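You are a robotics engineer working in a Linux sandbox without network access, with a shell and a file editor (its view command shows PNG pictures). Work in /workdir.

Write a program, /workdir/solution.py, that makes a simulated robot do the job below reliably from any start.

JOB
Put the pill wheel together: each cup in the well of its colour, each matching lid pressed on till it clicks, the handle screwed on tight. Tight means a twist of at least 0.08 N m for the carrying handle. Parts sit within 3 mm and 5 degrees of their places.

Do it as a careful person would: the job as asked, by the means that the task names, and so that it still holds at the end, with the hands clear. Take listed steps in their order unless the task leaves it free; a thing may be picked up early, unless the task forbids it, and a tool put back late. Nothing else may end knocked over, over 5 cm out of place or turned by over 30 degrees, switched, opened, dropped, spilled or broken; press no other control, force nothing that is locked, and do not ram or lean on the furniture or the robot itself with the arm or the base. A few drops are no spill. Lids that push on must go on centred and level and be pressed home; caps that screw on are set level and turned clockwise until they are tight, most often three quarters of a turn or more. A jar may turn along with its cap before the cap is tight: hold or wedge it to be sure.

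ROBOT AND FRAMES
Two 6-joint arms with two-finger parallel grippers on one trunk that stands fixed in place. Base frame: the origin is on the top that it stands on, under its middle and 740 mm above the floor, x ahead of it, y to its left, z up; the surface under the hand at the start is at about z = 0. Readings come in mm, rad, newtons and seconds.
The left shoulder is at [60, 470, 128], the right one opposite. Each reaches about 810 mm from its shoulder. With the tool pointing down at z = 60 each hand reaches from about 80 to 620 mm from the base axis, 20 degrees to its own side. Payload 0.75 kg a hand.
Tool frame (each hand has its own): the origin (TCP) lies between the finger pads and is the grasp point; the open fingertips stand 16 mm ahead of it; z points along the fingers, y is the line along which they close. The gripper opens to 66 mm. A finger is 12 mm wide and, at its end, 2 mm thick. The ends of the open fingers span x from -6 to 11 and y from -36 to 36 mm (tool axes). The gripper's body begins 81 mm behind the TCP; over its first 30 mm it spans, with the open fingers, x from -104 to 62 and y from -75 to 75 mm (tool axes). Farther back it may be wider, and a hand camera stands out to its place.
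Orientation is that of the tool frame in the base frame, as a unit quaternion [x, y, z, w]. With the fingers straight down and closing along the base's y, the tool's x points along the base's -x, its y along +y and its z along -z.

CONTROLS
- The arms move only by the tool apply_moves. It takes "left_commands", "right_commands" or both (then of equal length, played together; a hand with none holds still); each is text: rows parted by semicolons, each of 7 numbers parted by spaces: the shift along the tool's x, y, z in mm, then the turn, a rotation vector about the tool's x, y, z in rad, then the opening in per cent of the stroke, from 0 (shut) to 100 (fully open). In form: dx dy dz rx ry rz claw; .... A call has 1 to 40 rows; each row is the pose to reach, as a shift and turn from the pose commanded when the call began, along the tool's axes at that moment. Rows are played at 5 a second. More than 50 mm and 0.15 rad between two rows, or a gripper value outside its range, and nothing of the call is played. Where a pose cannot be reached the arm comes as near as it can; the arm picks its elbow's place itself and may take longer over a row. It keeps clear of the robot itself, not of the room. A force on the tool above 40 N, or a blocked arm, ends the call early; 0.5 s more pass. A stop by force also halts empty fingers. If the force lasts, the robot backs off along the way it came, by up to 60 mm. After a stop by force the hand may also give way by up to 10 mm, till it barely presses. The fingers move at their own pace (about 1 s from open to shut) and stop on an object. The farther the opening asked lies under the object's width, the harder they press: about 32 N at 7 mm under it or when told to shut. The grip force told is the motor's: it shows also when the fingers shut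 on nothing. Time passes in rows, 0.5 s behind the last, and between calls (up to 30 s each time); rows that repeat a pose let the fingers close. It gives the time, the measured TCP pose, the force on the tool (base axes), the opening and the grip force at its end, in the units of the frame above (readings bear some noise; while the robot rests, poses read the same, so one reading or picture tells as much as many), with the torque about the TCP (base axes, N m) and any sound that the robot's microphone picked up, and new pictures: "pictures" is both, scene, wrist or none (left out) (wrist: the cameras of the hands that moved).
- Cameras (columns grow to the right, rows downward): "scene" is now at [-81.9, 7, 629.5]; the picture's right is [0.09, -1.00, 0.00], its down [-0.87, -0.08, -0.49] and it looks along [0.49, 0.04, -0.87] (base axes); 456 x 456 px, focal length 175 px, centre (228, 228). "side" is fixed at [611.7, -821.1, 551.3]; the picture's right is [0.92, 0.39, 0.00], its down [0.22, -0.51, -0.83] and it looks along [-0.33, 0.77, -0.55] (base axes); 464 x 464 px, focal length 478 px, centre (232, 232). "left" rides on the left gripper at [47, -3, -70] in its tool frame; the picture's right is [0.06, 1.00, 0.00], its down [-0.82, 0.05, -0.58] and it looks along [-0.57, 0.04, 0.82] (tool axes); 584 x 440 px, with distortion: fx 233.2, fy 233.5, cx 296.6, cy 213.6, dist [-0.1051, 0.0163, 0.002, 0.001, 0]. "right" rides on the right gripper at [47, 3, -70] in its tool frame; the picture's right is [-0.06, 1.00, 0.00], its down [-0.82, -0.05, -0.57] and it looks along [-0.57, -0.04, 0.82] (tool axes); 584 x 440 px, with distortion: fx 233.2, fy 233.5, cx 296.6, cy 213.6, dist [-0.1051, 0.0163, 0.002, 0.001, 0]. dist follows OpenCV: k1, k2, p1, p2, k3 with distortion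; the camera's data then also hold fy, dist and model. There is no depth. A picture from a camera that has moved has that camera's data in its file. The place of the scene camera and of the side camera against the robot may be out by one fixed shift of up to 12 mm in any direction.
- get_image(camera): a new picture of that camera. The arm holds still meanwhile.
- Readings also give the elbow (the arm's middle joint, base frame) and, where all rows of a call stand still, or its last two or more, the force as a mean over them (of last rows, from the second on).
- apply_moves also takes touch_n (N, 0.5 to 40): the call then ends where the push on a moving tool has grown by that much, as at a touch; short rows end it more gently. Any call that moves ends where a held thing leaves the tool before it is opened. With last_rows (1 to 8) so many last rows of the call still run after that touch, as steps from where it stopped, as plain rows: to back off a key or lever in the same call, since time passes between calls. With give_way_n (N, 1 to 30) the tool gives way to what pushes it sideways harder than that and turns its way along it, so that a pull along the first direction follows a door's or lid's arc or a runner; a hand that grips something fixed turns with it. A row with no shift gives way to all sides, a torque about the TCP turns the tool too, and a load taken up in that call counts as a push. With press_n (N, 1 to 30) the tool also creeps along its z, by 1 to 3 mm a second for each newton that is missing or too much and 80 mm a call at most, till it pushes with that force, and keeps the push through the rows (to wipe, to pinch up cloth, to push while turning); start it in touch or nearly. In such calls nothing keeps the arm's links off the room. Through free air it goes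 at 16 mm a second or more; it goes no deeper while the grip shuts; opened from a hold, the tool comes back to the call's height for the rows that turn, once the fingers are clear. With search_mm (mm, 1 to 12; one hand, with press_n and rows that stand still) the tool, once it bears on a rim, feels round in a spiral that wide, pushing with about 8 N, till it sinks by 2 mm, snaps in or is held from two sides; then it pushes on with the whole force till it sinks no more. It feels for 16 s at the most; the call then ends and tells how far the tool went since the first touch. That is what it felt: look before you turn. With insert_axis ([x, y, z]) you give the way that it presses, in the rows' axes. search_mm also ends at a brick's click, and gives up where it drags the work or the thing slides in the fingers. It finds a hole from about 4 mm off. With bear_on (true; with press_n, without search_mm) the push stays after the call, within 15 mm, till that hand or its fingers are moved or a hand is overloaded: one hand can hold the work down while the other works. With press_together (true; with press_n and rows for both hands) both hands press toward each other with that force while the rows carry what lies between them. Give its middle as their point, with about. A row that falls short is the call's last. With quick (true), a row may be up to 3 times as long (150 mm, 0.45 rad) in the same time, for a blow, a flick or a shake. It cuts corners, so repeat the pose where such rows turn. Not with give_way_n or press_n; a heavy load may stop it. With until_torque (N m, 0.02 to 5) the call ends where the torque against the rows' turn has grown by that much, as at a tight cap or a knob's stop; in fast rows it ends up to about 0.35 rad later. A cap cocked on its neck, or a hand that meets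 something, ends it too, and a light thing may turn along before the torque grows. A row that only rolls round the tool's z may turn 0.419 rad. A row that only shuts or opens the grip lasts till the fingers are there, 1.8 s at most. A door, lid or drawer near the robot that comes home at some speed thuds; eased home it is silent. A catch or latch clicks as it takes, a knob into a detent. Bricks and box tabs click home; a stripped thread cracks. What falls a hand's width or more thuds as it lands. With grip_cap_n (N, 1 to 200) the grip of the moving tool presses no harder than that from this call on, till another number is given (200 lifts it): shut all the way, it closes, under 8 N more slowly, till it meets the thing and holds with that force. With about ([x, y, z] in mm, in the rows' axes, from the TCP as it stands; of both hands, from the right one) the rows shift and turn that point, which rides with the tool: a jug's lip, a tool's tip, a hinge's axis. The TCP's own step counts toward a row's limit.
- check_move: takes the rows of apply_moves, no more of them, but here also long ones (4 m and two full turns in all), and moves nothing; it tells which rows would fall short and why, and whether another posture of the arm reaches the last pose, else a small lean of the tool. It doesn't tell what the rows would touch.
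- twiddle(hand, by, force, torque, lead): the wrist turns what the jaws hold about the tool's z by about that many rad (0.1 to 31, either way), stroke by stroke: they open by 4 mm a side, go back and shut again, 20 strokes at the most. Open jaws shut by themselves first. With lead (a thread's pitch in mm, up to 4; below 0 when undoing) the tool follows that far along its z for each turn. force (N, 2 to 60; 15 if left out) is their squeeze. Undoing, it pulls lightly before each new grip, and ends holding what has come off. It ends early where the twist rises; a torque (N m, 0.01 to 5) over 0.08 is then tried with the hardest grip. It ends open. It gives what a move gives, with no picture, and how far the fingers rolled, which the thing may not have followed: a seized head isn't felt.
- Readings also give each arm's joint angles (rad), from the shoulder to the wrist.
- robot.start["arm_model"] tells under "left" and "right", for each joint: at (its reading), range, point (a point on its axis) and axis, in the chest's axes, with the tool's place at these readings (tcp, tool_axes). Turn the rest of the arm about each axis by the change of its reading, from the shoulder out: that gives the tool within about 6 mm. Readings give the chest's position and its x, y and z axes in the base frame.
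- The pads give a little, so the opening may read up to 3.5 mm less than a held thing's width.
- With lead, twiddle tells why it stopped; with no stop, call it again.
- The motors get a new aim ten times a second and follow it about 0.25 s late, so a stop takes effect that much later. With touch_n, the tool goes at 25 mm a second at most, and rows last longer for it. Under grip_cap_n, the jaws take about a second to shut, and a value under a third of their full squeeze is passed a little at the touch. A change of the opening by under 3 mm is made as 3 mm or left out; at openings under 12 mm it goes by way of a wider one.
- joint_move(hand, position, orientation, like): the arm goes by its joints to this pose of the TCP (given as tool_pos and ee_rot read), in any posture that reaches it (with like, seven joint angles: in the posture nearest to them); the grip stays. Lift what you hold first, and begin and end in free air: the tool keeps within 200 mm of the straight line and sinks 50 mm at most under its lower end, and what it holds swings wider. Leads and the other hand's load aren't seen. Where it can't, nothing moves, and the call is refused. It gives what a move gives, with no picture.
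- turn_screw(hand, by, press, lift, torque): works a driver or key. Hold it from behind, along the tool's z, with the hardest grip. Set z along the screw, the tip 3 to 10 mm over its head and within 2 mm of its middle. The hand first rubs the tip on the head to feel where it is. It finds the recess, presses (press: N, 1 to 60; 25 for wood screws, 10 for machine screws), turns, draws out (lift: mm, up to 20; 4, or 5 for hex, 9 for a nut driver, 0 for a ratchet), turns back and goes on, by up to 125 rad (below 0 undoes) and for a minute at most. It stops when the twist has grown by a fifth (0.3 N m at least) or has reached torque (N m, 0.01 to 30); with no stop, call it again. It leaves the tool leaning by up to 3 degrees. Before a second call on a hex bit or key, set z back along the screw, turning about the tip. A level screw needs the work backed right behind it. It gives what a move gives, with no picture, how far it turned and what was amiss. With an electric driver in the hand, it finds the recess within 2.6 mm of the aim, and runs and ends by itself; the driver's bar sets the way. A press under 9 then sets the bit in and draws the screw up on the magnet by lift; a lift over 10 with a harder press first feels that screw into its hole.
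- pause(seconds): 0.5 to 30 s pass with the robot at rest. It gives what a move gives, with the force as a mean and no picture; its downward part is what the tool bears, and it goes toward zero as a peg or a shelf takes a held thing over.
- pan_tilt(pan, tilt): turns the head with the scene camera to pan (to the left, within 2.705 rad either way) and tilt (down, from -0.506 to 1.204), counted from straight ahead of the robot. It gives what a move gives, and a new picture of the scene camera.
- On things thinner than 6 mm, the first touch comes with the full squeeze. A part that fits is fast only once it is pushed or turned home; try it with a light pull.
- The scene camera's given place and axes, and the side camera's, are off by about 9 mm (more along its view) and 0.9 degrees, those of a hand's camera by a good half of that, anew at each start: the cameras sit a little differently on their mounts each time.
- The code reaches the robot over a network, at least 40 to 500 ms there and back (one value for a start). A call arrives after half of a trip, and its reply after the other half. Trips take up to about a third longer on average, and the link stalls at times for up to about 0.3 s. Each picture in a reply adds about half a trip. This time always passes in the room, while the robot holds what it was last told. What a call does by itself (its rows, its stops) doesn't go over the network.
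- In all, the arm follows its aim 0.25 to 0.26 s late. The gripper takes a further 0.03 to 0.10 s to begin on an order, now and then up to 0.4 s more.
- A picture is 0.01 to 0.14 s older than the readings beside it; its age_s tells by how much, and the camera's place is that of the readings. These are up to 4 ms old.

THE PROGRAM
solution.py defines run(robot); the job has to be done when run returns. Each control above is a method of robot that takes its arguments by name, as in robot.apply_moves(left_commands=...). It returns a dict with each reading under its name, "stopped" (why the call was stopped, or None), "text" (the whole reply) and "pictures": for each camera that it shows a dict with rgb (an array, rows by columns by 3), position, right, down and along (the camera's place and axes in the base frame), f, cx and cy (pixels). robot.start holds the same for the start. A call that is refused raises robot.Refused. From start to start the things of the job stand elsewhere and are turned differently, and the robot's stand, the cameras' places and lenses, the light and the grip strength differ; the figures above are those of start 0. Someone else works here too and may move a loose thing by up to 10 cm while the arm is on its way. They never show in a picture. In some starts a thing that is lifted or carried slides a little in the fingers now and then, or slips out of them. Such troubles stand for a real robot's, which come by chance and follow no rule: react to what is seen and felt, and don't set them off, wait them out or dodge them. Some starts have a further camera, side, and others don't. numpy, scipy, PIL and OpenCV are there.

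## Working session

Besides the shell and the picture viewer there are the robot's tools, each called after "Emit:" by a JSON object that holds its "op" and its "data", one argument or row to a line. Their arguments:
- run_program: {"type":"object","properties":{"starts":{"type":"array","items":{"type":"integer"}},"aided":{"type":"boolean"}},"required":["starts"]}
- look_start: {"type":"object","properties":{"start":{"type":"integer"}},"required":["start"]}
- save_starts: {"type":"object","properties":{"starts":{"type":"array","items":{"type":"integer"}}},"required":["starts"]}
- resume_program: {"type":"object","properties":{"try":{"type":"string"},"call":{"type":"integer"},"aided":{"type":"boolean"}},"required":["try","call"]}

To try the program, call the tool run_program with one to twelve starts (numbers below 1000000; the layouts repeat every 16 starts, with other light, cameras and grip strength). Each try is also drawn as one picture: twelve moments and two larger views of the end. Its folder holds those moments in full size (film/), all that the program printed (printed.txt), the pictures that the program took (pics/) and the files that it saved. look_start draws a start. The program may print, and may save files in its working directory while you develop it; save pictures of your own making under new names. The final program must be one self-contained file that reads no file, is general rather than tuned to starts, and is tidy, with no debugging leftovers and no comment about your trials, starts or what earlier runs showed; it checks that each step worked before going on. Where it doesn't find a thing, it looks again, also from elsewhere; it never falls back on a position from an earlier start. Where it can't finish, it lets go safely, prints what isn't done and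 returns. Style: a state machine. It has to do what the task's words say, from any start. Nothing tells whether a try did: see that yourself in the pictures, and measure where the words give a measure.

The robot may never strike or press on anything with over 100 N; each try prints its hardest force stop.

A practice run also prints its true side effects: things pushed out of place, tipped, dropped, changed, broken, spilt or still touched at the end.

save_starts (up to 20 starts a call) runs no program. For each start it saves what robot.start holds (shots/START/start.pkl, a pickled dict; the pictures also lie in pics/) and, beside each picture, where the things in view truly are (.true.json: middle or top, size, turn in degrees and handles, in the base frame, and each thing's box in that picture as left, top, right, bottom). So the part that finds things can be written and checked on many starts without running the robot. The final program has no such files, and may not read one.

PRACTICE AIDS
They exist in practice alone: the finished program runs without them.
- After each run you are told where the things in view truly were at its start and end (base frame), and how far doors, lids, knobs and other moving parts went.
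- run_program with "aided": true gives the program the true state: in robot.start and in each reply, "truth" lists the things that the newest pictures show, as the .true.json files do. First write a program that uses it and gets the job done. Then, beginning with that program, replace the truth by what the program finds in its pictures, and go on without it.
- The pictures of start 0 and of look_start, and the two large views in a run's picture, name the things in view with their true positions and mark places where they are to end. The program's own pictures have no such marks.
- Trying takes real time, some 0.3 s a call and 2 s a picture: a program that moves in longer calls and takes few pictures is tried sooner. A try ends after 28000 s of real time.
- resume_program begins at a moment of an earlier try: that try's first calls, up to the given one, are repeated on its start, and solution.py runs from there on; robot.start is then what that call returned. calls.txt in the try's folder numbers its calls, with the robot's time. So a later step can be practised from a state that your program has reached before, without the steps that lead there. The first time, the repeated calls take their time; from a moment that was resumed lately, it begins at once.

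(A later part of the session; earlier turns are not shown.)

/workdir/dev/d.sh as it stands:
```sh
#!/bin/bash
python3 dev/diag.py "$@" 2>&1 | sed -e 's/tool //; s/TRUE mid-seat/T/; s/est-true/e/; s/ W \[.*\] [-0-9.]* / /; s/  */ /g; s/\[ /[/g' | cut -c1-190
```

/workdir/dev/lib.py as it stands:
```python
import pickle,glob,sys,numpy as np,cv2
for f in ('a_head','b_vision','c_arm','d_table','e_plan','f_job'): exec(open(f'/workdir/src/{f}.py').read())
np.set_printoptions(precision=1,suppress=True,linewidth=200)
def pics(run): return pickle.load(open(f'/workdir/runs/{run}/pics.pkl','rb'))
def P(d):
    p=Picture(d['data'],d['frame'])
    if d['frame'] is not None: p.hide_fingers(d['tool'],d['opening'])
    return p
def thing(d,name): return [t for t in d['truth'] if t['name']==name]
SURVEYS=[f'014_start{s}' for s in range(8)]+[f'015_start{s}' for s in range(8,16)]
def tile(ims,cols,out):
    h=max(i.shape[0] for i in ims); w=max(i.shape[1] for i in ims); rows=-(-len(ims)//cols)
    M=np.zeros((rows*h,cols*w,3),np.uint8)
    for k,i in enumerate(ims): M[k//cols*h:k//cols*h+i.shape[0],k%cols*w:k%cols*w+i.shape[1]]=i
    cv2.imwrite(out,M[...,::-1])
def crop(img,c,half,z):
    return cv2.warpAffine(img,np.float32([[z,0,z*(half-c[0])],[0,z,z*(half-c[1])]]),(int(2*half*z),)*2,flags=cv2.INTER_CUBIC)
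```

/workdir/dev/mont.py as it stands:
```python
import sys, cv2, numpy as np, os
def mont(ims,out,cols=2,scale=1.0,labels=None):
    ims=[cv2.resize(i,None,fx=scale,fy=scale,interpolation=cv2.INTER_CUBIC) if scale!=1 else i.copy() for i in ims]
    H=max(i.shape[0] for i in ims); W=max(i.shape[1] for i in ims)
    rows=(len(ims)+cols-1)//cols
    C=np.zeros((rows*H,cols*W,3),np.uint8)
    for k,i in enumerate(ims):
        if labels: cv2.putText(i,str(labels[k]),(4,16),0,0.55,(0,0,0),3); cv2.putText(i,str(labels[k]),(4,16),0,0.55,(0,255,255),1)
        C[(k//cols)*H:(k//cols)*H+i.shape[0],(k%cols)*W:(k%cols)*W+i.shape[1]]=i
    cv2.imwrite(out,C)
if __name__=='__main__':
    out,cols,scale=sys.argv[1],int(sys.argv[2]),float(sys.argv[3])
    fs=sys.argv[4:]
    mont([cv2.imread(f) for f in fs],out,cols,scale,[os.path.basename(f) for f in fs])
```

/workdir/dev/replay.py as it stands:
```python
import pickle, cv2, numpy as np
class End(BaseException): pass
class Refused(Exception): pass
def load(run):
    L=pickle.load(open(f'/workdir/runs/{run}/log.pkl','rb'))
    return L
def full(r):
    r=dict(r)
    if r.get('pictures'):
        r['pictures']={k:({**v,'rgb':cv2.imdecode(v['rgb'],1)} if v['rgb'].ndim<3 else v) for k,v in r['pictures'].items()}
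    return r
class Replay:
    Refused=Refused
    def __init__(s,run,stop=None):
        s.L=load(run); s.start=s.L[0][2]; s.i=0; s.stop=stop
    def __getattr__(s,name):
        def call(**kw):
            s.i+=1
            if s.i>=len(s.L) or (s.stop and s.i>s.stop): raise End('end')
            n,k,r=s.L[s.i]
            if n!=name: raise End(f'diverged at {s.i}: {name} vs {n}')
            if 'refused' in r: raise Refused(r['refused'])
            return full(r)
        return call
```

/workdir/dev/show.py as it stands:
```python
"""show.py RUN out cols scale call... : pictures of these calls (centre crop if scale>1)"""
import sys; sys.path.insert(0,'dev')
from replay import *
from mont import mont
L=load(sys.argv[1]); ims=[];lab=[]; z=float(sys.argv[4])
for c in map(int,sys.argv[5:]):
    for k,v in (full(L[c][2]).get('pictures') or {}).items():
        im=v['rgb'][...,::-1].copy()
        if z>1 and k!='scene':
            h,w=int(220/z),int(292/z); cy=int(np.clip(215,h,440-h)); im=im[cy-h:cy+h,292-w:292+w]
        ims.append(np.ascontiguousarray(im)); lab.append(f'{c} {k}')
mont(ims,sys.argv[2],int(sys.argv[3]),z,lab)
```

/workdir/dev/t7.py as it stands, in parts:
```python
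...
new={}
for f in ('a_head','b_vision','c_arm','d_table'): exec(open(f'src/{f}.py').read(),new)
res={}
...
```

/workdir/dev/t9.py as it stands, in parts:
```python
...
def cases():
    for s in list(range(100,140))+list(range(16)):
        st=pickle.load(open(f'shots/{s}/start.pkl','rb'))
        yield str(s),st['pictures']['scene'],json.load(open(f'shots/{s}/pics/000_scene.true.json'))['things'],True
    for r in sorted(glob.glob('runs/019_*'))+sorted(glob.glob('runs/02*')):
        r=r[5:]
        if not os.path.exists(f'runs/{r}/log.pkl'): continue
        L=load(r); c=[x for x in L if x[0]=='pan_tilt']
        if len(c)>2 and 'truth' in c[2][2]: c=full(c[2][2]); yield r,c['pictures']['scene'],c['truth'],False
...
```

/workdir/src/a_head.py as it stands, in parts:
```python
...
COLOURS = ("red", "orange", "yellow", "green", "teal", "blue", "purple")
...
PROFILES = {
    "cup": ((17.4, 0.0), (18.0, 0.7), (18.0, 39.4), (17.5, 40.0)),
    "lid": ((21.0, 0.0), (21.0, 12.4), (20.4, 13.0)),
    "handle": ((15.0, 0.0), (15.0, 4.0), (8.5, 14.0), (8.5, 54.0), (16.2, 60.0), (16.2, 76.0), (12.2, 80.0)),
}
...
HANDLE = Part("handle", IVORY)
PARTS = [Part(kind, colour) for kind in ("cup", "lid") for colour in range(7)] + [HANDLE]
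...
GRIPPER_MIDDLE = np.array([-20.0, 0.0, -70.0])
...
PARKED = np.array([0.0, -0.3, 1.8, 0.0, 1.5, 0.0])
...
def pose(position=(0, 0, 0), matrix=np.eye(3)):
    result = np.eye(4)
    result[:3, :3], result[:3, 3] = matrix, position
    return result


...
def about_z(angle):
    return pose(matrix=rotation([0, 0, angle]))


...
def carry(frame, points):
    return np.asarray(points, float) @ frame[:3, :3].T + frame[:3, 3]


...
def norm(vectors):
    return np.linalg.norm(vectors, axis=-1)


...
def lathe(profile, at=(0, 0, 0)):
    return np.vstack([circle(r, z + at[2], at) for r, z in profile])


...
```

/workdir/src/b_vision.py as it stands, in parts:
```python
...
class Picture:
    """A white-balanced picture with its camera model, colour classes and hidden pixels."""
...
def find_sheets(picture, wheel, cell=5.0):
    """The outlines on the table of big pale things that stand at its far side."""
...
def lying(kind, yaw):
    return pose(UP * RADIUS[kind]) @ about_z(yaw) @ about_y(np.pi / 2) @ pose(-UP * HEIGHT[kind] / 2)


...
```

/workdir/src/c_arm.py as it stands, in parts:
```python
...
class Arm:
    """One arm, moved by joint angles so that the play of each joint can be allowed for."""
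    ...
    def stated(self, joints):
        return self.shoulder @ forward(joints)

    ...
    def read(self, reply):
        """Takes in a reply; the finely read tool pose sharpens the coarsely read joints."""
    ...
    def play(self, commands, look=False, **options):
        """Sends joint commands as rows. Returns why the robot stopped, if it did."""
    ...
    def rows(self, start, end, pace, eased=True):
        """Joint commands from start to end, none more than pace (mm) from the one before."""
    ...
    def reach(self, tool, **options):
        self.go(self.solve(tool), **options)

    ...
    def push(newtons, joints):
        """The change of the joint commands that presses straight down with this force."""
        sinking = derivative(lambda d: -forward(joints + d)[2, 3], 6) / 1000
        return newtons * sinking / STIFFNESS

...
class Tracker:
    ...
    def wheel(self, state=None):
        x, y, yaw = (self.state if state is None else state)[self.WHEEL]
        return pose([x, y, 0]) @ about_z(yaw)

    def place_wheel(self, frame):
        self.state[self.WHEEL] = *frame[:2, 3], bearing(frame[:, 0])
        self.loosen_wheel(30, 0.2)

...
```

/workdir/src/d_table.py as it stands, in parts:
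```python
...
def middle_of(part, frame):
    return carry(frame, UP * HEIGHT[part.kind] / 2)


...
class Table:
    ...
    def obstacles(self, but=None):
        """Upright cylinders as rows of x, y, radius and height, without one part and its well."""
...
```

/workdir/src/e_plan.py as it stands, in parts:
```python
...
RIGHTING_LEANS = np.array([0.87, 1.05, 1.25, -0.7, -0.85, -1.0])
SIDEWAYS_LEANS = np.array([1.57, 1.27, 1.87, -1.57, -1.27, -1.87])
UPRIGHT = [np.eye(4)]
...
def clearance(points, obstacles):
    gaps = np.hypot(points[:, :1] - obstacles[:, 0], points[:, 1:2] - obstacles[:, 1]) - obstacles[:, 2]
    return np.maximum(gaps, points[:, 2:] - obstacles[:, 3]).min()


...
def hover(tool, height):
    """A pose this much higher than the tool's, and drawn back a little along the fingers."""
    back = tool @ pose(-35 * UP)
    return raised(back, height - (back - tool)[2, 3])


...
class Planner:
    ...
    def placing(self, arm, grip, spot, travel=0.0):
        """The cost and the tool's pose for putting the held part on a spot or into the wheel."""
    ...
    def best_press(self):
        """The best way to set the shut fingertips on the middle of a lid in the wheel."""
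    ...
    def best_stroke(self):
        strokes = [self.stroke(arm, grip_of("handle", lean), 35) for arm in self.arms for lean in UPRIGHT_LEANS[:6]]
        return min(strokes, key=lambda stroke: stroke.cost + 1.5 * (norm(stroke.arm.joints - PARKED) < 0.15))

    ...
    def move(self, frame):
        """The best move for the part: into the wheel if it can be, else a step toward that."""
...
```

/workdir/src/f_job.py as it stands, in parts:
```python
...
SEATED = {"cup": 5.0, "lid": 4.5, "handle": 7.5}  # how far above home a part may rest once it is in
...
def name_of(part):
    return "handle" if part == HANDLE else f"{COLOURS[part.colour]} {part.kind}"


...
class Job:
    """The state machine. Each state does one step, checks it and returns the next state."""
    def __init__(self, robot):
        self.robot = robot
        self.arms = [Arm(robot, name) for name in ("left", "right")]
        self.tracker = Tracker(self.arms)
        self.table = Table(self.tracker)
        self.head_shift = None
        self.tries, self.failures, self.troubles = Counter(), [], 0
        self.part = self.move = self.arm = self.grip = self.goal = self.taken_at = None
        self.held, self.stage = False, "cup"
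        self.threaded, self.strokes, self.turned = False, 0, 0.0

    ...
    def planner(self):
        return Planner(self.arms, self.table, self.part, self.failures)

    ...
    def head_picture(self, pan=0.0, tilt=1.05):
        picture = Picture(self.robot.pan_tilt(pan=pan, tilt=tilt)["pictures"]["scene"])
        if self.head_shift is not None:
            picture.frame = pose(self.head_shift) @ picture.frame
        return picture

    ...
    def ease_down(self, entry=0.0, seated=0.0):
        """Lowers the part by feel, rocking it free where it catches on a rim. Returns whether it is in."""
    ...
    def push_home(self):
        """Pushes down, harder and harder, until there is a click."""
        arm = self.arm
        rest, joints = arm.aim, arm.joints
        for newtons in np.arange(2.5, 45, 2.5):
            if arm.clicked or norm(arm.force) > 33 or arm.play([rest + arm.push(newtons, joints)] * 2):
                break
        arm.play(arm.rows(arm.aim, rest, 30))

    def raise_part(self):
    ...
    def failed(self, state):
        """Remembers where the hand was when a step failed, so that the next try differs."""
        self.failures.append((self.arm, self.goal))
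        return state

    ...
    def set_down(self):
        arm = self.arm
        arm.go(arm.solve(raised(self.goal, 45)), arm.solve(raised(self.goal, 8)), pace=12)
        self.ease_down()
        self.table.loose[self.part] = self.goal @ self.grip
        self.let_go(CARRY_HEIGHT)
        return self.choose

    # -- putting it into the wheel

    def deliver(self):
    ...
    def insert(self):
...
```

```bash
cd /workdir && python3 - <<'EOF'
exec(open('dev/lib.py').read())
sys.path.insert(0,'dev'); from replay import *
L=load('023_start47')
def tr(i,name,near):
    ts=[t for t in L[i][2].get('truth') or [] if t['name']==name]
    return (lambda t:(t['centre'],t['tilt'],t['foot_top_z']))(min(ts,key=lambda t:norm(np.array(t['centre'])-near))) if ts else None
for i in (58,59,60,61,62,65,125,126,127,128,131):
    r=L[i][2]; print(i,L[i][0],r['t'],r['left_tool_pos'],r['left_gripper_width'],r['left_gripper_force'],r.get('heard'),tr(i,'pill cup',np.array([113,343,20]) if i<100 else np.array([231,164,20])))
print('press')
for i in list(range(299,347)):
    r=L[i][2]; h='right' if i<326 else 'left'; print(i,r[h+'_tool_pos'],r[h+'_contact_force'],r.get('heard') or '',r['stopped'] or '',tr(i,'pill cup lid',np.array([285,63,47])))
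EOF
```

```text
58 apply_moves 152.9 [111.7, 330.7, 36.7] 35.1 17.4 None ([113.0, 343.0, 20.0], 0, [0.0, 40.0])
59 apply_moves 155.5 [111.6, 332.6, 108.4] 35.1 17.1 None ([112.0, 345.0, 92.0], 0, [71.0, 112.0])
60 apply_moves 159.1 [208.6, 148.1, 146.6] 0.0 5.1 thud ([193.0, 372.0, 20.0], 0, [0.0, 40.0])
61 apply_moves 161.5 [208.6, 148.1, 146.6] 47.9 0.1 None ([193.0, 372.0, 20.0], 0, [0.0, 40.0])
62 apply_moves 163.5 [215.4, 140.2, 187.3] 47.9 0.0 None ([193.0, 372.0, 20.0], 0, [0.0, 40.0])
65 pan_tilt 170.3 [356.2, 471.1, 256.7] 47.9 0.0 None ([193.0, 372.0, 20.0], 0, [0.0, 40.0])
125 apply_moves 312.2 [231.1, 158.7, 111.6] 34.9 17.6 None ([232.0, 165.0, 92.0], 0, [72.0, 112.0])
126 apply_moves 314.9 [288.6, 42.7, 124.6] 0.0 0.0 None ([255.0, 146.0, 18.0], 90, [-3.0, 39.0])
127 apply_moves 317.3 [289.1, 43.1, 124.6] 47.7 0.0 None ([255.0, 146.0, 18.0], 90, [-3.0, 39.0])
128 apply_moves 319.3 [284.7, 45.6, 171.7] 47.7 0.1 None ([255.0, 146.0, 18.0], 90, [-3.0, 39.0])
131 pan_tilt 327.1 [354.4, 470.2, 254.4] 47.7 0.0 None ([255.0, 146.0, 18.0], 90, [-3.0, 39.0])
press
299 [283.2, 55.6, 56.3] [1.0, 1.3, 1.0]   ([285.0, 63.0, 47.0], 0, [40.0, 53.0])
300 [283.4, 55.8, 56.0] [-0.4, 2.1, 11.0]   ([285.0, 63.0, 47.0], 0, [40.0, 53.0])
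301 [283.4, 55.9, 56.0] [0.6, 0.9, 0.4]   ([285.0, 63.0, 47.0], 0, [40.0, 53.0])
302 [274.5, 52.4, 125.7] [-0.3, 0.6, -2.8]   ([285.0, 63.0, 47.0], 0, [40.0, 53.0])
303 [274.3, 52.4, 126.0] [1.1, 0.2, -2.2]   ([285.0, 63.0, 47.0], 0, [40.0, 53.0])
304 [272.9, 48.4, 95.6] [1.9, 7.0, -0.7]   ([285.0, 63.0, 47.0], 0, [40.0, 53.0])
305 [280.4, 54.4, 75.2] [0.3, 0.8, 1.9]   ([285.0, 63.0, 47.0], 0, [40.0, 53.0])
306 [281.5, 53.8, 72.6] [0.1, 0.2, 1.8]   ([285.0, 63.0, 47.0], 0, [40.0, 53.0])
307 [281.7, 53.9, 69.6] [-0.2, 0.9, 2.5]   ([285.0, 63.0, 47.0], 0, [40.0, 53.0])
308 [281.8, 53.5, 66.6] [0.0, 1.2, 2.5]   ([285.0, 63.0, 47.0], 0, [40.0, 53.0])
309 [282.2, 54.0, 66.4] [-0.1, 1.0, 6.4]   ([285.0, 64.0, 47.0], 0, [40.0, 53.0])
310 [284.3, 52.6, 66.7] [0.4, -0.9, 3.4]   ([285.0, 61.0, 47.0], 2, [40.0, 54.0])
311 [284.2, 53.0, 66.7] [0.6, 1.5, 3.7]   ([285.0, 61.0, 47.0], 1, [40.0, 54.0])
312 [284.6, 53.4, 66.5] [0.3, -0.6, 7.2]   ([286.0, 62.0, 47.0], 0, [40.0, 53.0])
313 [284.5, 54.9, 66.1] [1.8, 3.6, 14.0]   ([286.0, 63.0, 46.0], 0, [40.0, 53.0])
314 [283.5, 53.7, 66.4] [1.2, -1.0, 6.3]   ([285.0, 62.0, 47.0], 0, [40.0, 53.0])
315 [283.7, 53.7, 66.2] [2.6, 1.1, 9.9]   ([285.0, 62.0, 47.0], 0, [40.0, 53.0])
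316 [283.8, 53.6, 66.0] [4.0, 4.5, 17.2]   ([285.0, 63.0, 46.0], 0, [40.0, 53.0])
317 [283.8, 53.6, 66.0] [2.9, -0.6, 19.2]   ([285.0, 62.0, 46.0], 0, [40.0, 53.0])
318 [283.7, 53.4, 66.0] [3.8, 0.3, 21.5]   ([285.0, 62.0, 46.0], 0, [40.0, 53.0])
319 [283.6, 53.3, 66.0] [6.7, 4.2, 22.9]   ([284.0, 62.0, 46.0], 0, [40.0, 53.0])
320 [283.4, 53.1, 66.2] [7.1, 4.4, 26.4]   ([284.0, 62.0, 47.0], 1, [40.0, 53.0])
321 [283.3, 53.0, 66.3] [9.0, 9.1, 27.8]   ([284.0, 62.0, 47.0], 1, [40.0, 53.0])
322 [283.3, 52.7, 66.3] [9.9, 8.8, 30.3]   ([284.0, 62.0, 47.0], 1, [40.0, 53.0])
323 [283.1, 53.4, 66.5] [-0.2, -2.3, 6.2]   ([284.0, 62.0, 47.0], 0, [40.0, 53.0])
324 [275.3, 48.5, 125.8] [0.9, 1.9, -1.3]   ([284.0, 62.0, 47.0], 0, [40.0, 53.0])
325 [355.6, -468.4, 250.7] [4.4, 1.5, 2.0]   ([284.0, 62.0, 47.0], 0, [40.0, 53.0])
326 [355.0, 470.9, 254.5] [2.3, -0.3, 1.1]   ([284.0, 62.0, 47.0], 0, [40.0, 53.0])
327 [275.4, -26.1, 149.0] [-2.1, 4.4, -0.9]   ([284.0, 62.0, 47.0], 0, [40.0, 53.0])
328 [289.7, 0.1, 154.6] [1.6, -3.8, -0.1]   ([284.0, 62.0, 47.0], 0, [40.0, 53.0])
329 [290.0, 0.5, 154.5] [1.3, -5.5, 1.2]   ([284.0, 62.0, 47.0], 0, [40.0, 53.0])
330 [285.7, 58.5, 100.6] [-1.5, 0.7, 1.3]   ([284.0, 62.0, 47.0], 0, [40.0, 53.0])
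331 [287.1, 59.3, 78.9] [-0.1, -0.4, 1.2]   ([284.0, 62.0, 47.0], 0, [40.0, 53.0])
332 [286.9, 59.6, 76.1] [-0.6, -0.5, 1.6]   ([284.0, 62.0, 47.0], 0, [40.0, 53.0])
333 [287.2, 58.9, 73.6] [0.7, 0.7, 1.1]   ([284.0, 62.0, 47.0], 0, [40.0, 53.0])
334 [287.2, 59.2, 71.6] [0.1, -1.1, 1.5]   ([284.0, 62.0, 47.0], 0, [40.0, 53.0])
335 [287.3, 58.9, 70.6] [-0.1, -1.1, 13.1]   ([284.0, 62.0, 46.0], 0, [40.0, 53.0])
336 [287.3, 59.0, 70.7] [-1.2, 1.4, 12.3]   ([284.0, 62.0, 46.0], 0, [40.0, 53.0])
337 [287.3, 58.9, 70.6] [-1.1, -1.1, 15.2]   ([284.0, 62.0, 46.0], 0, [40.0, 53.0])
338 [287.3, 58.8, 70.6] [1.4, -3.4, 18.6]   ([284.0, 62.0, 46.0], 0, [40.0, 53.0])
339 [287.3, 58.8, 70.6] [1.7, -3.1, 20.3]   ([284.0, 62.0, 46.0], 0, [40.0, 53.0])
340 [287.2, 58.9, 70.6] [0.6, -1.4, 19.9]   ([284.0, 62.0, 46.0], 0, [40.0, 53.0])
341 [287.2, 58.9, 70.6] [1.0, -2.7, 21.0]   ([284.0, 62.0, 46.0], 0, [40.0, 53.0])
342 [287.2, 59.0, 70.5] [0.8, -2.9, 24.4]   ([284.0, 62.0, 46.0], 0, [40.0, 53.0])
343 [287.1, 59.0, 70.5] [3.0, -5.2, 31.1]   ([284.0, 62.0, 46.0], 0, [40.0, 53.0])
344 [287.1, 59.0, 70.4] [2.5, -5.2, 33.7]   ([284.0, 62.0, 46.0], 0, [40.0, 53.0])
345 [287.2, 59.2, 70.7] [-1.6, 3.1, 10.5]   ([284.0, 62.0, 46.0], 0, [40.0, 53.0])
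346 [287.1, 61.2, 124.5] [0.4, -0.6, -3.1]   ([284.0, 62.0, 47.0], 0, [40.0, 53.0])
```

```bash
cd /workdir && python3 - <<'EOF'
exec(open('dev/lib.py').read())
sys.path.insert(0,'dev'); from replay import *
L=load('023_start47')
def tr(i,name,near):
    ts=[t for t in L[i][2].get('truth') or [] if t['name']==name]
    return (lambda t:(t['centre'],t['tilt'],t['foot_top_z']))(min(ts,key=lambda t:norm(np.array(t['centre'])-near))) if ts else None
for i in list(range(292,301)):
    r=L[i][2]; h='right'; print(i,r[h+'_tool_pos'],r[h+'_contact_force'],r.get('heard') or '',r['stopped'] or '',tr(i,'pill cup lid',np.array([285,63,47])))
for run in sorted(glob.glob('runs/023*')):
    L=load(run[5:]); T={int(l.split()[0]):l.split() for l in open(run+'/trace.txt')}; cur=None; out=[]
    for i,(n,k,r) in enumerate(L):
        cur=T.get(i,cur)
        if r.get('heard'): h=cur[-1]; out.append('%d:%s:%s:%s F%.0f'%(i,cur[2],cur[3],r['heard'],r[h+'_contact_force'][2]))
    print(run,out)
L=load('023_start47'); print(L[300][2]['text'])
EOF
```

```text
292 [283.2, 57.4, 81.6] [-2.3, -6.9, -0.8]   ([285.0, 65.0, 72.0], 1, [66.0, 79.0])
293 [283.5, 57.4, 74.2] [0.3, 1.2, 2.3]   ([285.0, 65.0, 65.0], 1, [58.0, 72.0])
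294 [282.1, 57.5, 69.1] [0.3, 1.7, 1.6]   ([284.0, 65.0, 60.0], 1, [53.0, 67.0])
295 [282.2, 56.8, 66.8] [0.4, 0.9, 1.2]   ([284.0, 64.0, 57.0], 1, [51.0, 64.0])
296 [282.5, 55.8, 63.8] [0.6, 2.2, 2.5]   ([284.0, 63.0, 54.0], 1, [48.0, 61.0])
297 [283.5, 55.9, 63.0] [0.1, 1.0, 3.0]   ([285.0, 63.0, 54.0], 0, [47.0, 60.0])
298 [283.3, 55.6, 58.1] [0.4, -1.0, 0.9]   ([285.0, 63.0, 49.0], 0, [42.0, 55.0])
299 [283.2, 55.6, 56.3] [1.0, 1.3, 1.0]   ([285.0, 63.0, 47.0], 0, [40.0, 53.0])
300 [283.4, 55.8, 56.0] [-0.4, 2.1, 11.0]   ([285.0, 63.0, 47.0], 0, [40.0, 53.0])
runs/023_start39 ['189:press:red:snap F13', '223:press:orange:snap F1', '258:press:yellow:snap F17', '286:press:green:snap F4', '319:press:teal:snap F10', '357:press:blue:snap F22', '386:press:purple:snap F5']
runs/023_start44 ['189:press:red:snap F18', '221:press:orange:snap F19', '252:press:yellow:snap F4', '288:press:green:snap F2', '318:press:teal:snap F16', '353:press:blue:snap F17', '382:press:purple:snap F5']
runs/023_start47 ['60:deliver:yellow:thud F1', '248:press:red:snap F20', '282:press:orange:snap F17', '529:press:green:snap F8', '560:press:teal:snap F10', '594:press:blue:snap F19', '630:press:purple:snap F20']
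runs/023_start48 ['182:press:red:snap F12', '210:press:orange:snap F7', '243:press:yellow:snap F15', '278:press:green:snap F16', '305:press:teal:snap F4', '342:press:blue:snap F19', '380:press:purple:snap F16']
t: 692.2
left_tool_pos: [355.1, 470.9, 254.5]
left_ee_rot: [0.0, 0.998, 0.001, 0.071]
left_contact_force: [4.1, 0.6, 1.9]
left_torque: [-0.03, -0.09, -0.02]
left_gripper_width: 65.7
left_gripper_force: 0.0
left_joint angles: [-0.002, -0.3, 0.0, 1.805, -0.002, 1.497, -0.002]
left_elbow: [28.2, 470.1, 432.0]
right_tool_pos: [283.4, 55.8, 56.0]
right_ee_rot: [0.983, 0.111, 0.145, -0.011]
right_contact_force: [-0.4, 2.1, 11.0]
right_torque: [-0.3, -0.04, -0.11]
right_gripper_width: 41.2
right_gripper_force: 33.2
right_joint angles: [1.258, 0.749, 0.0, 1.025, -0.272, 1.237, -2.037]
right_elbow: [136.1, -234.1, 307.1]
right joints allow a turn about the tool's z of: [5.061, -0.873]
chest position: [0.1, 0.0, 128.0]
chest axes: [[1.0, 0.0, 0.0001], [0.0, 1.0, 0.0], [-0.0001, 0.0, 1.0]]
head pan, tilt: [-0.002, 1.049]
```

```bash
cd /workdir && ls runs/023_start47 && python3 - <<'EOF'
exec(open('dev/lib.py').read())
sys.path.insert(0,'dev'); from replay import *
for run in sorted(glob.glob('runs/023*'))+sorted(glob.glob('runs/019*'))[:0]:
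    L=load(run[5:]); T=[l.split() for l in open(run+'/trace.txt')]; seen=set()
    for k,t in enumerate(T):
        if t[2]=='insert' and t[4]=='lid':
            c=COLOURS.index(t[3]); a=int(T[k+1][0])-3; b=int(T[k+3][0]); h=t[-1]; s=''
            end=[x for x in L[-1][2]['truth'] if x['name']=='pill cup lid']
            for i in range(a,b):
                r=L[i][2]; ls=[x for x in r['truth'] if x['name']=='pill cup lid']
                l=min(ls,key=lambda x:norm(np.array(x['centre'])-end[c]['centre']))
                if i==int(T[k+1][0]): s+='| '
                if i==int(T[k+2][0]): s+='P '; h=T[k+2][-1]
                s+='%d/%d%s '%(l['centre'][2]-40,r[h+'_contact_force'][2],'*' if r.get('heard') else '')
            print(run[-2:],t[3][:3],s)
EOF
```

```text
calls.txt
film
film.png
log.pkl
pics
printed.txt
solution.py
trace.txt
39 red 10/1 9/4 9/5 | 8/1 8/-2 P 8/0 8/0 8/2 8/1 7/12 7/12 8/7 8/7 7/14 7/16 7/18 7/13* 7/2 7/-2 
39 ora 8/1 8/2 8/5 | 8/1 8/-2 P 8/1 8/1 8/1 8/1 8/1 8/1 8/2 8/1 8/1 7/1* 7/2 7/1 
39 yel 9/2 8/4 7/10 | 8/0 8/-2 P 8/-3 8/0 8/1 8/2 8/3 7/12 8/6 7/9 8/7 7/9 7/12 7/13 7/15 6/16* 6/5 7/-3 
39 gre 14/4 13/8 8/7 | 8/0 8/-3 P 8/0 8/-1 8/2 8/1 8/1 8/8 7/9 7/8 7/3* 7/4 6/13 6/11 7/-2 
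39 tea 10/2 8/2 7/10 | 8/0 8/-1 P 8/-1 8/1 8/2 8/1 8/1 8/4 6/10* 6/11 6/7 7/5 7/4 7/-2 
39 blu 9/1 8/3 7/15 | 8/1 8/-2 P 8/0 8/0 8/1 8/1 8/1 7/11 8/7 7/10 8/3 8/7 7/13 7/17 7/18 7/19 6/21* 6/12 7/-3 
39 pur 9/1 8/1 7/13 | 8/1 8/-3 P 8/-1 8/2 8/1 8/1 8/1 8/3 8/6 7/4* 6/6 6/6 7/-3 
44 red 9/1 8/4 8/6 | 8/1 8/-2 P 8/-1 8/2 8/1 8/1 8/1 8/6 8/1 7/9 7/10 7/11 7/13 7/14 7/16 6/18* 6/9 7/-2 
44 ora 9/2 8/2 8/8 | 8/1 8/-2 P 8/-3 8/1 8/1 8/1 8/0 8/1 8/6 7/13 7/15 7/17 7/18* 6/5 7/-2 
44 yel 9/2 8/3 8/5 | 8/-1 8/-2 P 8/-2 8/0 8/1 8/1 8/2 7/10 7/9 7/9 7/3* 7/6 7/4 7/-3 
44 gre 12/1 10/1 7/9 | 8/0 8/-3 P 8/2 8/1 8/2 8/2 8/2 8/2 8/3 7/2 8/2 7/2 7/2 7/3 7/1 7/1* 7/2 7/2 
44 tea 10/0 8/1 8/5 | 8/1 8/-3 P 8/-2 8/1 8/1 8/1 8/1 8/10 7/13 7/13 6/16* 7/2 7/-2 
44 blu 9/1 8/1 8/5 | 8/1 8/-2 P 8/-1 8/0 8/2 8/2 8/1 8/1 8/6 8/7 8/7 7/12 7/13 7/15 7/16 6/16* 6/7 7/-2 
44 pur 11/2 9/2 7/8 | 8/1 8/-2 P 8/0 8/1 8/1 8/1 8/2 8/2 7/8 7/9 7/5* 7/5 7/-2 
47 red 9/1 8/2 8/6 | 8/0 8/-2 P 8/-2 8/1 8/2 8/1 8/1 8/3 8/5 7/12 7/9 8/8 7/15 7/15 7/16 7/18 7/17 6/20* 6/5 7/-2 
47 ora 9/2 8/4 7/9 | 8/0 8/-3 P 8/-2 8/0 8/1 8/1 8/2 8/4 7/11 8/6 7/9 8/7 7/8 7/10 7/12 6/16* 6/6 7/-2 
47 yel 9/0 7/1 7/11 | 7/0 7/-2 P 7/-2 7/0 7/1 7/1 7/2 7/2 7/6 7/3 7/3 7/7 6/14 7/6 7/9 6/17 6/19 6/21 6/22 7/26 7/27 7/30 7/6 7/-1 
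47 gre 15/4 15/5 8/7 | 8/1 8/-3 P 8/-2 8/2 8/1 8/1 8/2 8/2 8/4 7/12 6/7* 7/8 7/5 7/4 7/-1 
47 tea 10/1 8/1 8/8 | 8/1 8/-3 P 8/-1 8/2 8/2 8/1 8/1 8/3 8/14 6/9* 6/13 7/-2 
47 blu 10/1 8/1 7/12 | 8/0 8/-2 P 8/-2 8/0 8/1 8/1 8/1 8/3 7/14 7/9 7/7 8/6 8/8 7/11 7/13 6/18* 6/11 7/-3 
47 pur 9/1 8/2 8/6 | 8/0 8/-3 P 8/-1 8/2 8/1 8/1 8/2 8/2 8/5 7/7 7/8 7/6 7/7 7/10 7/13 7/14 6/19* 6/8 7/-2 
48 red 10/1 8/3 8/7 | 8/0 8/-3 P 8/-1 8/1 8/1 8/1 8/1 7/10 7/10 7/11* 7/4 7/-2 
48 ora 11/1 8/2 8/5 | 8/1 8/-3 P 8/-1 8/2 8/1 8/0 8/2 8/3 8/6 6/7* 6/7 7/-2 
48 yel 13/0 10/1 8/5 | 8/1 8/-1 P 8/-1 8/0 8/1 8/1 8/1 8/3 8/5 7/9 8/6 8/6 8/13 7/12 7/16 6/14* 7/6 7/-2 
48 gre 8/1 8/4 7/14 | 8/1 8/-2 P 8/-1 8/0 8/3 8/1 8/1 8/0 8/8 8/7 8/5 8/6 7/12 7/11 7/13 7/15* 6/3 7/-3 
48 tea 10/1 8/2 7/10 | 8/0 8/-2 P 8/0 8/0 8/2 8/0 8/1 7/13 7/3* 7/3 6/11 6/12 7/-1 
48 blu 11/0 8/1 8/5 | 8/1 8/-2 P 8/-1 8/0 8/1 8/1 8/1 8/1 7/11 8/4 8/6 7/10 7/10 7/11 7/13 7/16 7/18* 7/3 7/-2 
48 pur 8/2 8/4 8/8 | 8/1 8/-2 P 8/0 8/0 8/1 8/1 8/0 8/3 7/10 8/6 7/12 7/10 7/10 7/12 7/15 7/18 6/15* 6/6 7/-2 
```

```bash
cd /workdir && python3 - <<'EOF'
exec(open('dev/lib.py').read())
sys.path.insert(0,'dev'); from replay import *
L=load('023_start47'); R=Replay('023_start47'); arm=Arm(R,'right')
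for i,(nm,k,r) in enumerate(L):
    t=r.get('text','')
    if 'out of reach' in t:
        arm.read(r); T=arm.stated(arm.joints)
        print(i,[l for l in t.split('\n') if 'reach' in l][0][55:160],T[:3,3].round(),T[:3,2].round(2).tolist(),(arm.joints*100).round(),round(norm((carry(T,GRIPPER_MIDDLE)-arm.shoulder[:3,3])[:2])))
EOF
dev/d.sh 023_start47 633 650
```

```text
639 an: row 1 (row 1: the arm would meet the robot's body; short by 6.0 mm and 0.035 rad) [ 194. -451.   71.] [-0.29, -0.15, -0.94] [ 25. -35. 253.  -8. 129. -19.] 176
646 an: row 2 (row 2: the arm would meet the robot's body; short by 4.0 mm and 0.052 rad) [ 197. -454.   85.] [-0.38, -0.01, -0.92] [  9. -32. 246.   2. 139. -46.] 181
653 an: row 4 (row 4: the arm would meet the robot's body; short by 3.0 mm and 0.052 rad) [ 195. -452.   76.] [-0.31, -0.11, -0.94] [ 20. -36. 251.  -5. 132. -27.] 177
661 an: row 1 (row 1: the arm would meet the robot's body; short by 4.0 mm and 0.035 rad) [ 194. -451.   75.] [-0.28, -0.15, -0.95] [ 25. -37. 253.  -8. 130. -19.] 175
669 an: row 1 (row 1: the arm would meet the robot's body; short by 3.0 mm and 0.017 rad) [ 195. -452.   74.] [-0.28, -0.14, -0.95] [ 24. -37. 253.  -8. 130. -20.] 175
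677 an: row 2 (row 2: the arm would meet the robot's body; short by 16.0 mm and 0.017 rad) [ 195. -451.   74.] [-0.27, -0.15, -0.95] [ 25. -37. 253.  -8. 130. -19.] 175
685 an: row 1 (row 1: the arm would meet the robot's body; short by 3.0 mm and 0.017 rad) [ 195. -451.   73.] [-0.28, -0.15, -0.95] [ 25. -37. 253.  -8. 130. -20.] 175
693 an: row 2 (row 2: the arm would meet the robot's body; short by 10.0 mm and 0.0 rad) [ 196. -451.   71.] [-0.29, -0.15, -0.95] [ 25. -35. 253.  -8. 129. -19.] 177
701 an: row 1 (row 1: the arm would meet the robot's body; short by 3.0 mm and 0.017 rad) [ 194. -452.   74.] [-0.29, -0.15, -0.95] [ 24. -37. 253.  -8. 130. -20.] 175
709 an: row 1 (row 1: the arm would meet the robot's body; short by 3.0 mm and 0.017 rad) [ 195. -452.   73.] [-0.28, -0.15, -0.95] [ 25. -37. 253.  -8. 130. -19.] 175
633 r n23 [362.1 -466.2 255.8] F [4.6 0.4 0.9] op 0.0 
634 l n20 [279.5 -20.1 145.2] F [-1.3 5.1 -0.9] op 65.9 
 fit wheel r12 sup 0.83 n 303 step [-0.4 -0.3 -0.4] [0.2 -0.2 0.2]
635 l n17 [294.4 7.1 151.2] F [1.9 -5.4 1.0] op 65.9 
 fit wheel r12 sup 0.77 n 339 step [-0.0 -0.2 0.4] [0.2 -0.3 0.1]
== approach handle
636 l n26 [349.7 473.5 250.8] F [3.6 0.5 1.3] op 65.9 
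637 r n11 [209.1 -448.9 85.3] F [0.0 -0.2 1.5] op 57.8 
 fit part r14 sup 0.99 n 94 step [-0.6 2.7 -1.9] [2.3 -0.1 0.0]
 fit part r14 sup 0.99 n 94 step [-0.5 7.3 -3.3] [2.3 -0.1 0.0]
 fit part r14 sup 0.66 n 64 step [2.9 5.4 3.5] [-1.4 0.3 -0.0]
== grasp handle
638 r n 5 [200.4 -447.2 70.0] F [3.8 0.3 -0.4] op 57.8 
639 r n 3 [200.1 -447.3 70.3] F [3.8 0.2 -0.4] op 57.8 out of reach
== recover handle
== back_off handle
640 r n 4 [200.1 -447.3 70.3] F [3.6 0.8 -0.1] op 57.8 
641 r n 6 [205.1 -443.2 104.4] F [0.3 -0.2 -3.2] op 57.8 
== survey handle
643 r n11 [356.7 -466.9 255.7] F [-2.3 0.1 -2.3] op 57.8 
== approach handle
645 r n11 [206.5 -450.5 88.1] F [1.0 0.1 1.6] op 57.8 
 fit part r14 sup 0.97 n 90 step [-0.3 -0.8 -1.4] [-2.2 -0.0 -0.0]
 fit part r14 sup 0.97 n 91 step [-0.2 7.3 -2.7] [2.3 -0.0 -0.0]
 fit part r14 sup 0.60 n 56 step [2.6 5.8 3.1] [-0.8 0.0 0.0]
== grasp handle
646 r n 5 [202.6 -451.4 83.9] F [3.8 -0.2 0.0] op 57.8 out of reach
== recover handle
== back_off handle
647 r n 4 [202.2 -451.1 83.5] F [2.9 0.2 -0.5] op 57.8 
648 r n 6 [210.6 -449.8 118.7] F [-0.3 -0.1 -2.5] op 57.8 
== survey handle
650 r n10 [358.0 -466.4 254.2] F [-3.3 0.2 -1.6] op 57.8 
Interrupted in deliver: stopped in row 8 (left hand): the held thing left the tool; the commanded pose is now the measured one
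Interrupted in deliver: stopped in row 6 (left hand): the held thing left the tool; the commanded pose is now the measured one
Interrupted in grasp: out of reach
Interrupted in grasp: out of reach
End('end')
```

```bash
cd /workdir && python3 - <<'EOF'
import re
def sub(f,a,b,n=1):
    p=f'src/{f}.py'; s=open(p).read(); assert s.count(a)>=1,(f,a); assert n!=1 or s.count(a)==1,(f,a,s.count(a)); open(p,'w').write(s.replace(a,b))
sub('e_plan',"SIDEWAYS_LEANS = np.array([1.57, 1.27, 1.87, -1.57, -1.27, -1.87])","SIDEWAYS_LEANS = np.outer([1.57, 1.27, 1.87, 1.0, 2.15], [1, -1]).ravel()")
sub('f_job','''        self.ease_down()
        self.push_home()
        if arm.clicked:
            self.table.unpressed.remove(self.part)
        arm.reach(hover(self.goal, 55), pace=15, free=False)
        return self.choose if arm.clicked else self.failed(self.inspect)
''','''        down = self.ease_down(0, SEATED["lid"])
        self.full_presses[self.part] += self.push_home() and down
        home = arm.clicked or self.full_presses[self.part] >= 3  # its click may have gone unheard before
        if home:
            self.table.unpressed.remove(self.part)
        arm.reach(hover(self.goal, 55), pace=15, free=False)
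        return self.choose if home else self.failed(self.inspect)
''')
sub('f_job','''        """Pushes down, harder and harder, until there is a click."""
        arm = self.arm
        rest, joints = arm.aim, arm.joints
        for newtons in np.arange(2.5, 45, 2.5):
            if arm.clicked or norm(arm.force) > 33 or arm.play([rest + arm.push(newtons, joints)] * 2):
                break
        arm.play(arm.rows(arm.aim, rest, 30))
''','''        """Pushes down, harder and harder, until there is a click. Returns whether it pushed its hardest."""
        arm = self.arm
        rest, joints = arm.aim, arm.joints
        for newtons in np.arange(2.5, 45, 2.5):
            if arm.clicked or norm(arm.force) > 33 or arm.play([rest + arm.push(newtons, joints)] * 2):
                break
        hardest = arm.force[2] > 28
        arm.play(arm.rows(arm.aim, rest, 30))
        return hardest
''')
sub('f_job',"        self.tries, self.failures, self.troubles = Counter(), [], 0\n","        self.tries, self.full_presses = Counter(), Counter()\n        self.failures, self.troubles = [], 0\n")
EOF
python3 - <<'EOF'
import json,numpy as np
np.set_printoptions(precision=0,suppress=True,linewidth=200)
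A={}
for s in range(16):
    th=json.load(open(f'/workdir/shots/{s}/pics/000_scene.true.json'))['things']
    P=[(t['name'],np.array(t['centre'][:2])) for t in th]
    W=[c for n,c in P if n=='pill wheel'][0]
    for i,(n,c) in enumerate(P):
        near=min(np.linalg.norm(c-d) for j,(m,d) in enumerate(P) if j!=i and m!='pill wheel')
        A.setdefault(n,[]).append([*c,np.linalg.norm(c),min(np.linalg.norm(c-[60,470]),np.linalg.norm(c-[60,-470])),np.linalg.norm(c-W),near])
for n,v in A.items():
    v=np.array(v); print(n,len(v),'x y r base wheel near\n',v.min(0),v.max(0))
EOF
```

```text
pill wheel 16 x y r base wheel near
 [ 205. -109.  206.  415.    0.  154.] [410. 101. 412. 555.   0. 210.]
pill cup 112 x y r base wheel near
 [  30. -137.   91.  138.  154.   63.] [545. 565. 654. 603. 475. 326.]
pill cup lid 112 x y r base wheel near
 [  39. -486.  120.  139.  155.   70.] [579.  51. 694. 651. 502. 201.]
carrying handle 16 x y r base wheel near
 [  68. -440.  136.  156.  185.   83.] [ 487. -106.  546.  534.  444.  178.]
```

```bash
cd /workdir && cat > dev/t11.py <<'EOF'
"""planner Monte-Carlo: t11.py seed count kind"""
exec(open('dev/lib.py').read())
import time,json
sys.path.insert(0,'dev'); from replay import *
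NAME={'cup':'pill cup','lid':'pill cup lid','handle':'carrying handle'}
rng=np.random.default_rng(int(sys.argv[1])); mode=sys.argv[3]
R=Replay('023_start39'); LAY=[]
for s in range(16):
    st=pickle.load(open(f'shots/{s}/start.pkl','rb')); th=json.load(open(f'shots/{s}/pics/000_scene.true.json'))['things']
    w=[t for t in th if t['name']=='pill wheel'][0]; W=pose([*w['centre'][:2],0])@about_z(np.radians(w['yaw']-90))
    LAY.append((th,W,find_sheets(Picture(st['pictures']['scene']),W)))
costs=[];t0=time.time()
for n in range(int(sys.argv[2])):
    s=rng.integers(16); th,W,sheets=LAY[s]; job=Job(R); tb=job.table; tb.sheets=sheets
    for a in job.arms: a.joints=PARKED.copy(); a.errors[:6]=rng.normal(size=6)*[0.03,0.012,0.012,0.04,0.035,0.02]
    for part in PARTS:
        t=[t for t in th if t['name']==NAME[part.kind]][max(part.colour,0)]
        tb.loose[part]=pose([*t['centre'][:2],0])@(lying('handle',np.radians(t['yaw'])) if part==HANDLE else np.eye(4))
    part=HANDLE if mode=='handle' else PARTS[rng.integers(7)] if mode=='lying' else PARTS[rng.integers(15)]
    for q in PARTS[:PARTS.index(part)]: tb.fitted.add(q); tb.loose.pop(q)
    job.tracker.place_wheel(W)
    def shift():
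        a=rng.uniform(0,7); return np.array([np.cos(a),np.sin(a),0])*rng.uniform(30,100)
    for _ in range(200):
        if mode=='wheel':
            W2=pose(shift())@W@about_z(rng.uniform(-0.6,0.6)); c=W2[:3,3]
            if min(norm((middle_of(q,f)-c)[:2])-(25 if q==HANDLE else 0) for q,f in tb.loose.items())>135 and norm(c)>170: job.tracker.place_wheel(W2); break
        else:
            c=middle_of(part,tb.loose[part])*[1,1,0]+shift()
            f=pose(c)@(lying(part.kind,rng.uniform(0,7)) if part==HANDLE or mode=='lying' else np.eye(4))
            if clearance(carry(f,lathe(PROFILES[part.kind])),tb.obstacles(but=part))>15 and 20<c[0]<620 and abs(c[1])<580: tb.loose[part]=f; break
    job.part=part; txt=''; ok=False; f0=tb.loose[part]; worst=0
    for k in range(5):
        m=job.planner().move(tb.loose[part])
        if not m: txt+='NONE'; break
        txt+='%s%d/%d'%(m.arm.name[0],round(np.degrees(np.arctan2(-m.grip[0,2],-m.grip[2,2])*-1)),m.cost); worst=max(worst,m.cost)
        if m.spot is None: ok=True; break
        txt+='>'; tb.loose[part]=job.planner().placing(m.arm,m.grip,m.spot)[1]@m.grip
    if ok and part==HANDLE: tb.loose.pop(part); st=job.planner().best_stroke(); ok=st.cost<np.inf; txt+=' stroke %.1f'%st.angle
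    if ok and part.kind=='lid': tb.loose.pop(part); tb.fitted.add(part); p=job.planner().best_press(); ok=p.cost<np.inf; txt+=' press %.0f'%p.cost
    costs.append(worst if ok else 999)
    if not ok or worst>70: print(s,name_of(part),middle_of(part,f0)[:2].round(),'dir',f0[:2,2],'W',job.tracker.wheel()[:2,3].round(),txt)
costs=np.array(costs); print(mode,'fail',(costs==999).sum(),'of',len(costs),np.percentile(costs,[50,75,90]),'%.0fs'%(time.time()-t0))
EOF
(python3 dev/t11.py 1 100 handle > /tmp/mc1.txt; python3 dev/t11.py 3 200 wheel > /tmp/mc3.txt) & (python3 dev/t11.py 2 300 any > /tmp/mc2.txt; python3 dev/t11.py 4 80 lying > /tmp/mc4.txt) ; wait; cat /tmp/mc[1-4].txt
```

```text
13 handle [ 548. -158.] dir [0.2 1. ] W [ 289. -109.] NONE
handle fail 1 of 100 [ 9.6 15.2 30.5] 76s
13 handle [ 543. -111.] dir [0.4 0.9] W [ 289. -109.] NONE
any fail 1 of 300 [2.6 3.8 6.8] 77s
wheel fail 0 of 200 [ 2.7  4.6 10. ] 56s
lying fail 0 of 80 [12.7 19.9 30.8] 59s
```

```bash
cd /workdir && python3 - <<'EOF'
exec(open('dev/lib.py').read())
sys.path.insert(0,'dev'); from replay import *
L=load('023_start47')
for i in (65,67,80,100,131,133,147,169,715):
    print(i,[(t['centre'],t['tilt'],t['yaw']) for t in L[i][2]['truth'] if t['name']=='pill cup' and (t['tilt']>5 or i==715)])
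EOF
python3 dev/show.py 023_start47 /tmp/a.png 3 1 67 68 69 133 134 135
```

```text
65 [([127.0, 208.0, 18.0], 90, -84.0)]
67 [([127.0, 208.0, 18.0], 90, -84.0)]
80 []
100 [([285.0, 64.0, 29.0], 180, 79.0)]
131 [([285.0, 64.0, 29.0], 180, 79.0), ([255.0, 146.0, 18.0], 90, -173.0)]
133 [([285.0, 64.0, 29.0], 180, 79.0), ([255.0, 146.0, 18.0], 90, -173.0)]
147 [([285.0, 64.0, 29.0], 180, 79.0)]
169 [([286.0, 63.0, 29.0], 180, 78.0)]
715 [([204.0, 0.0, 29.0], 0, -7.0), ([230.0, 51.0, 29.0], 0, -143.0), ([285.0, 63.0, 29.0], 180, 78.0), ([329.0, 26.0, 29.0], 0, -89.0), ([330.0, -30.0, 29.0], 0, 54.0), ([284.0, -66.0, 29.0], 0, -93.0), ([229.0, -52.0, 29.0], 0, -175.0)]
```

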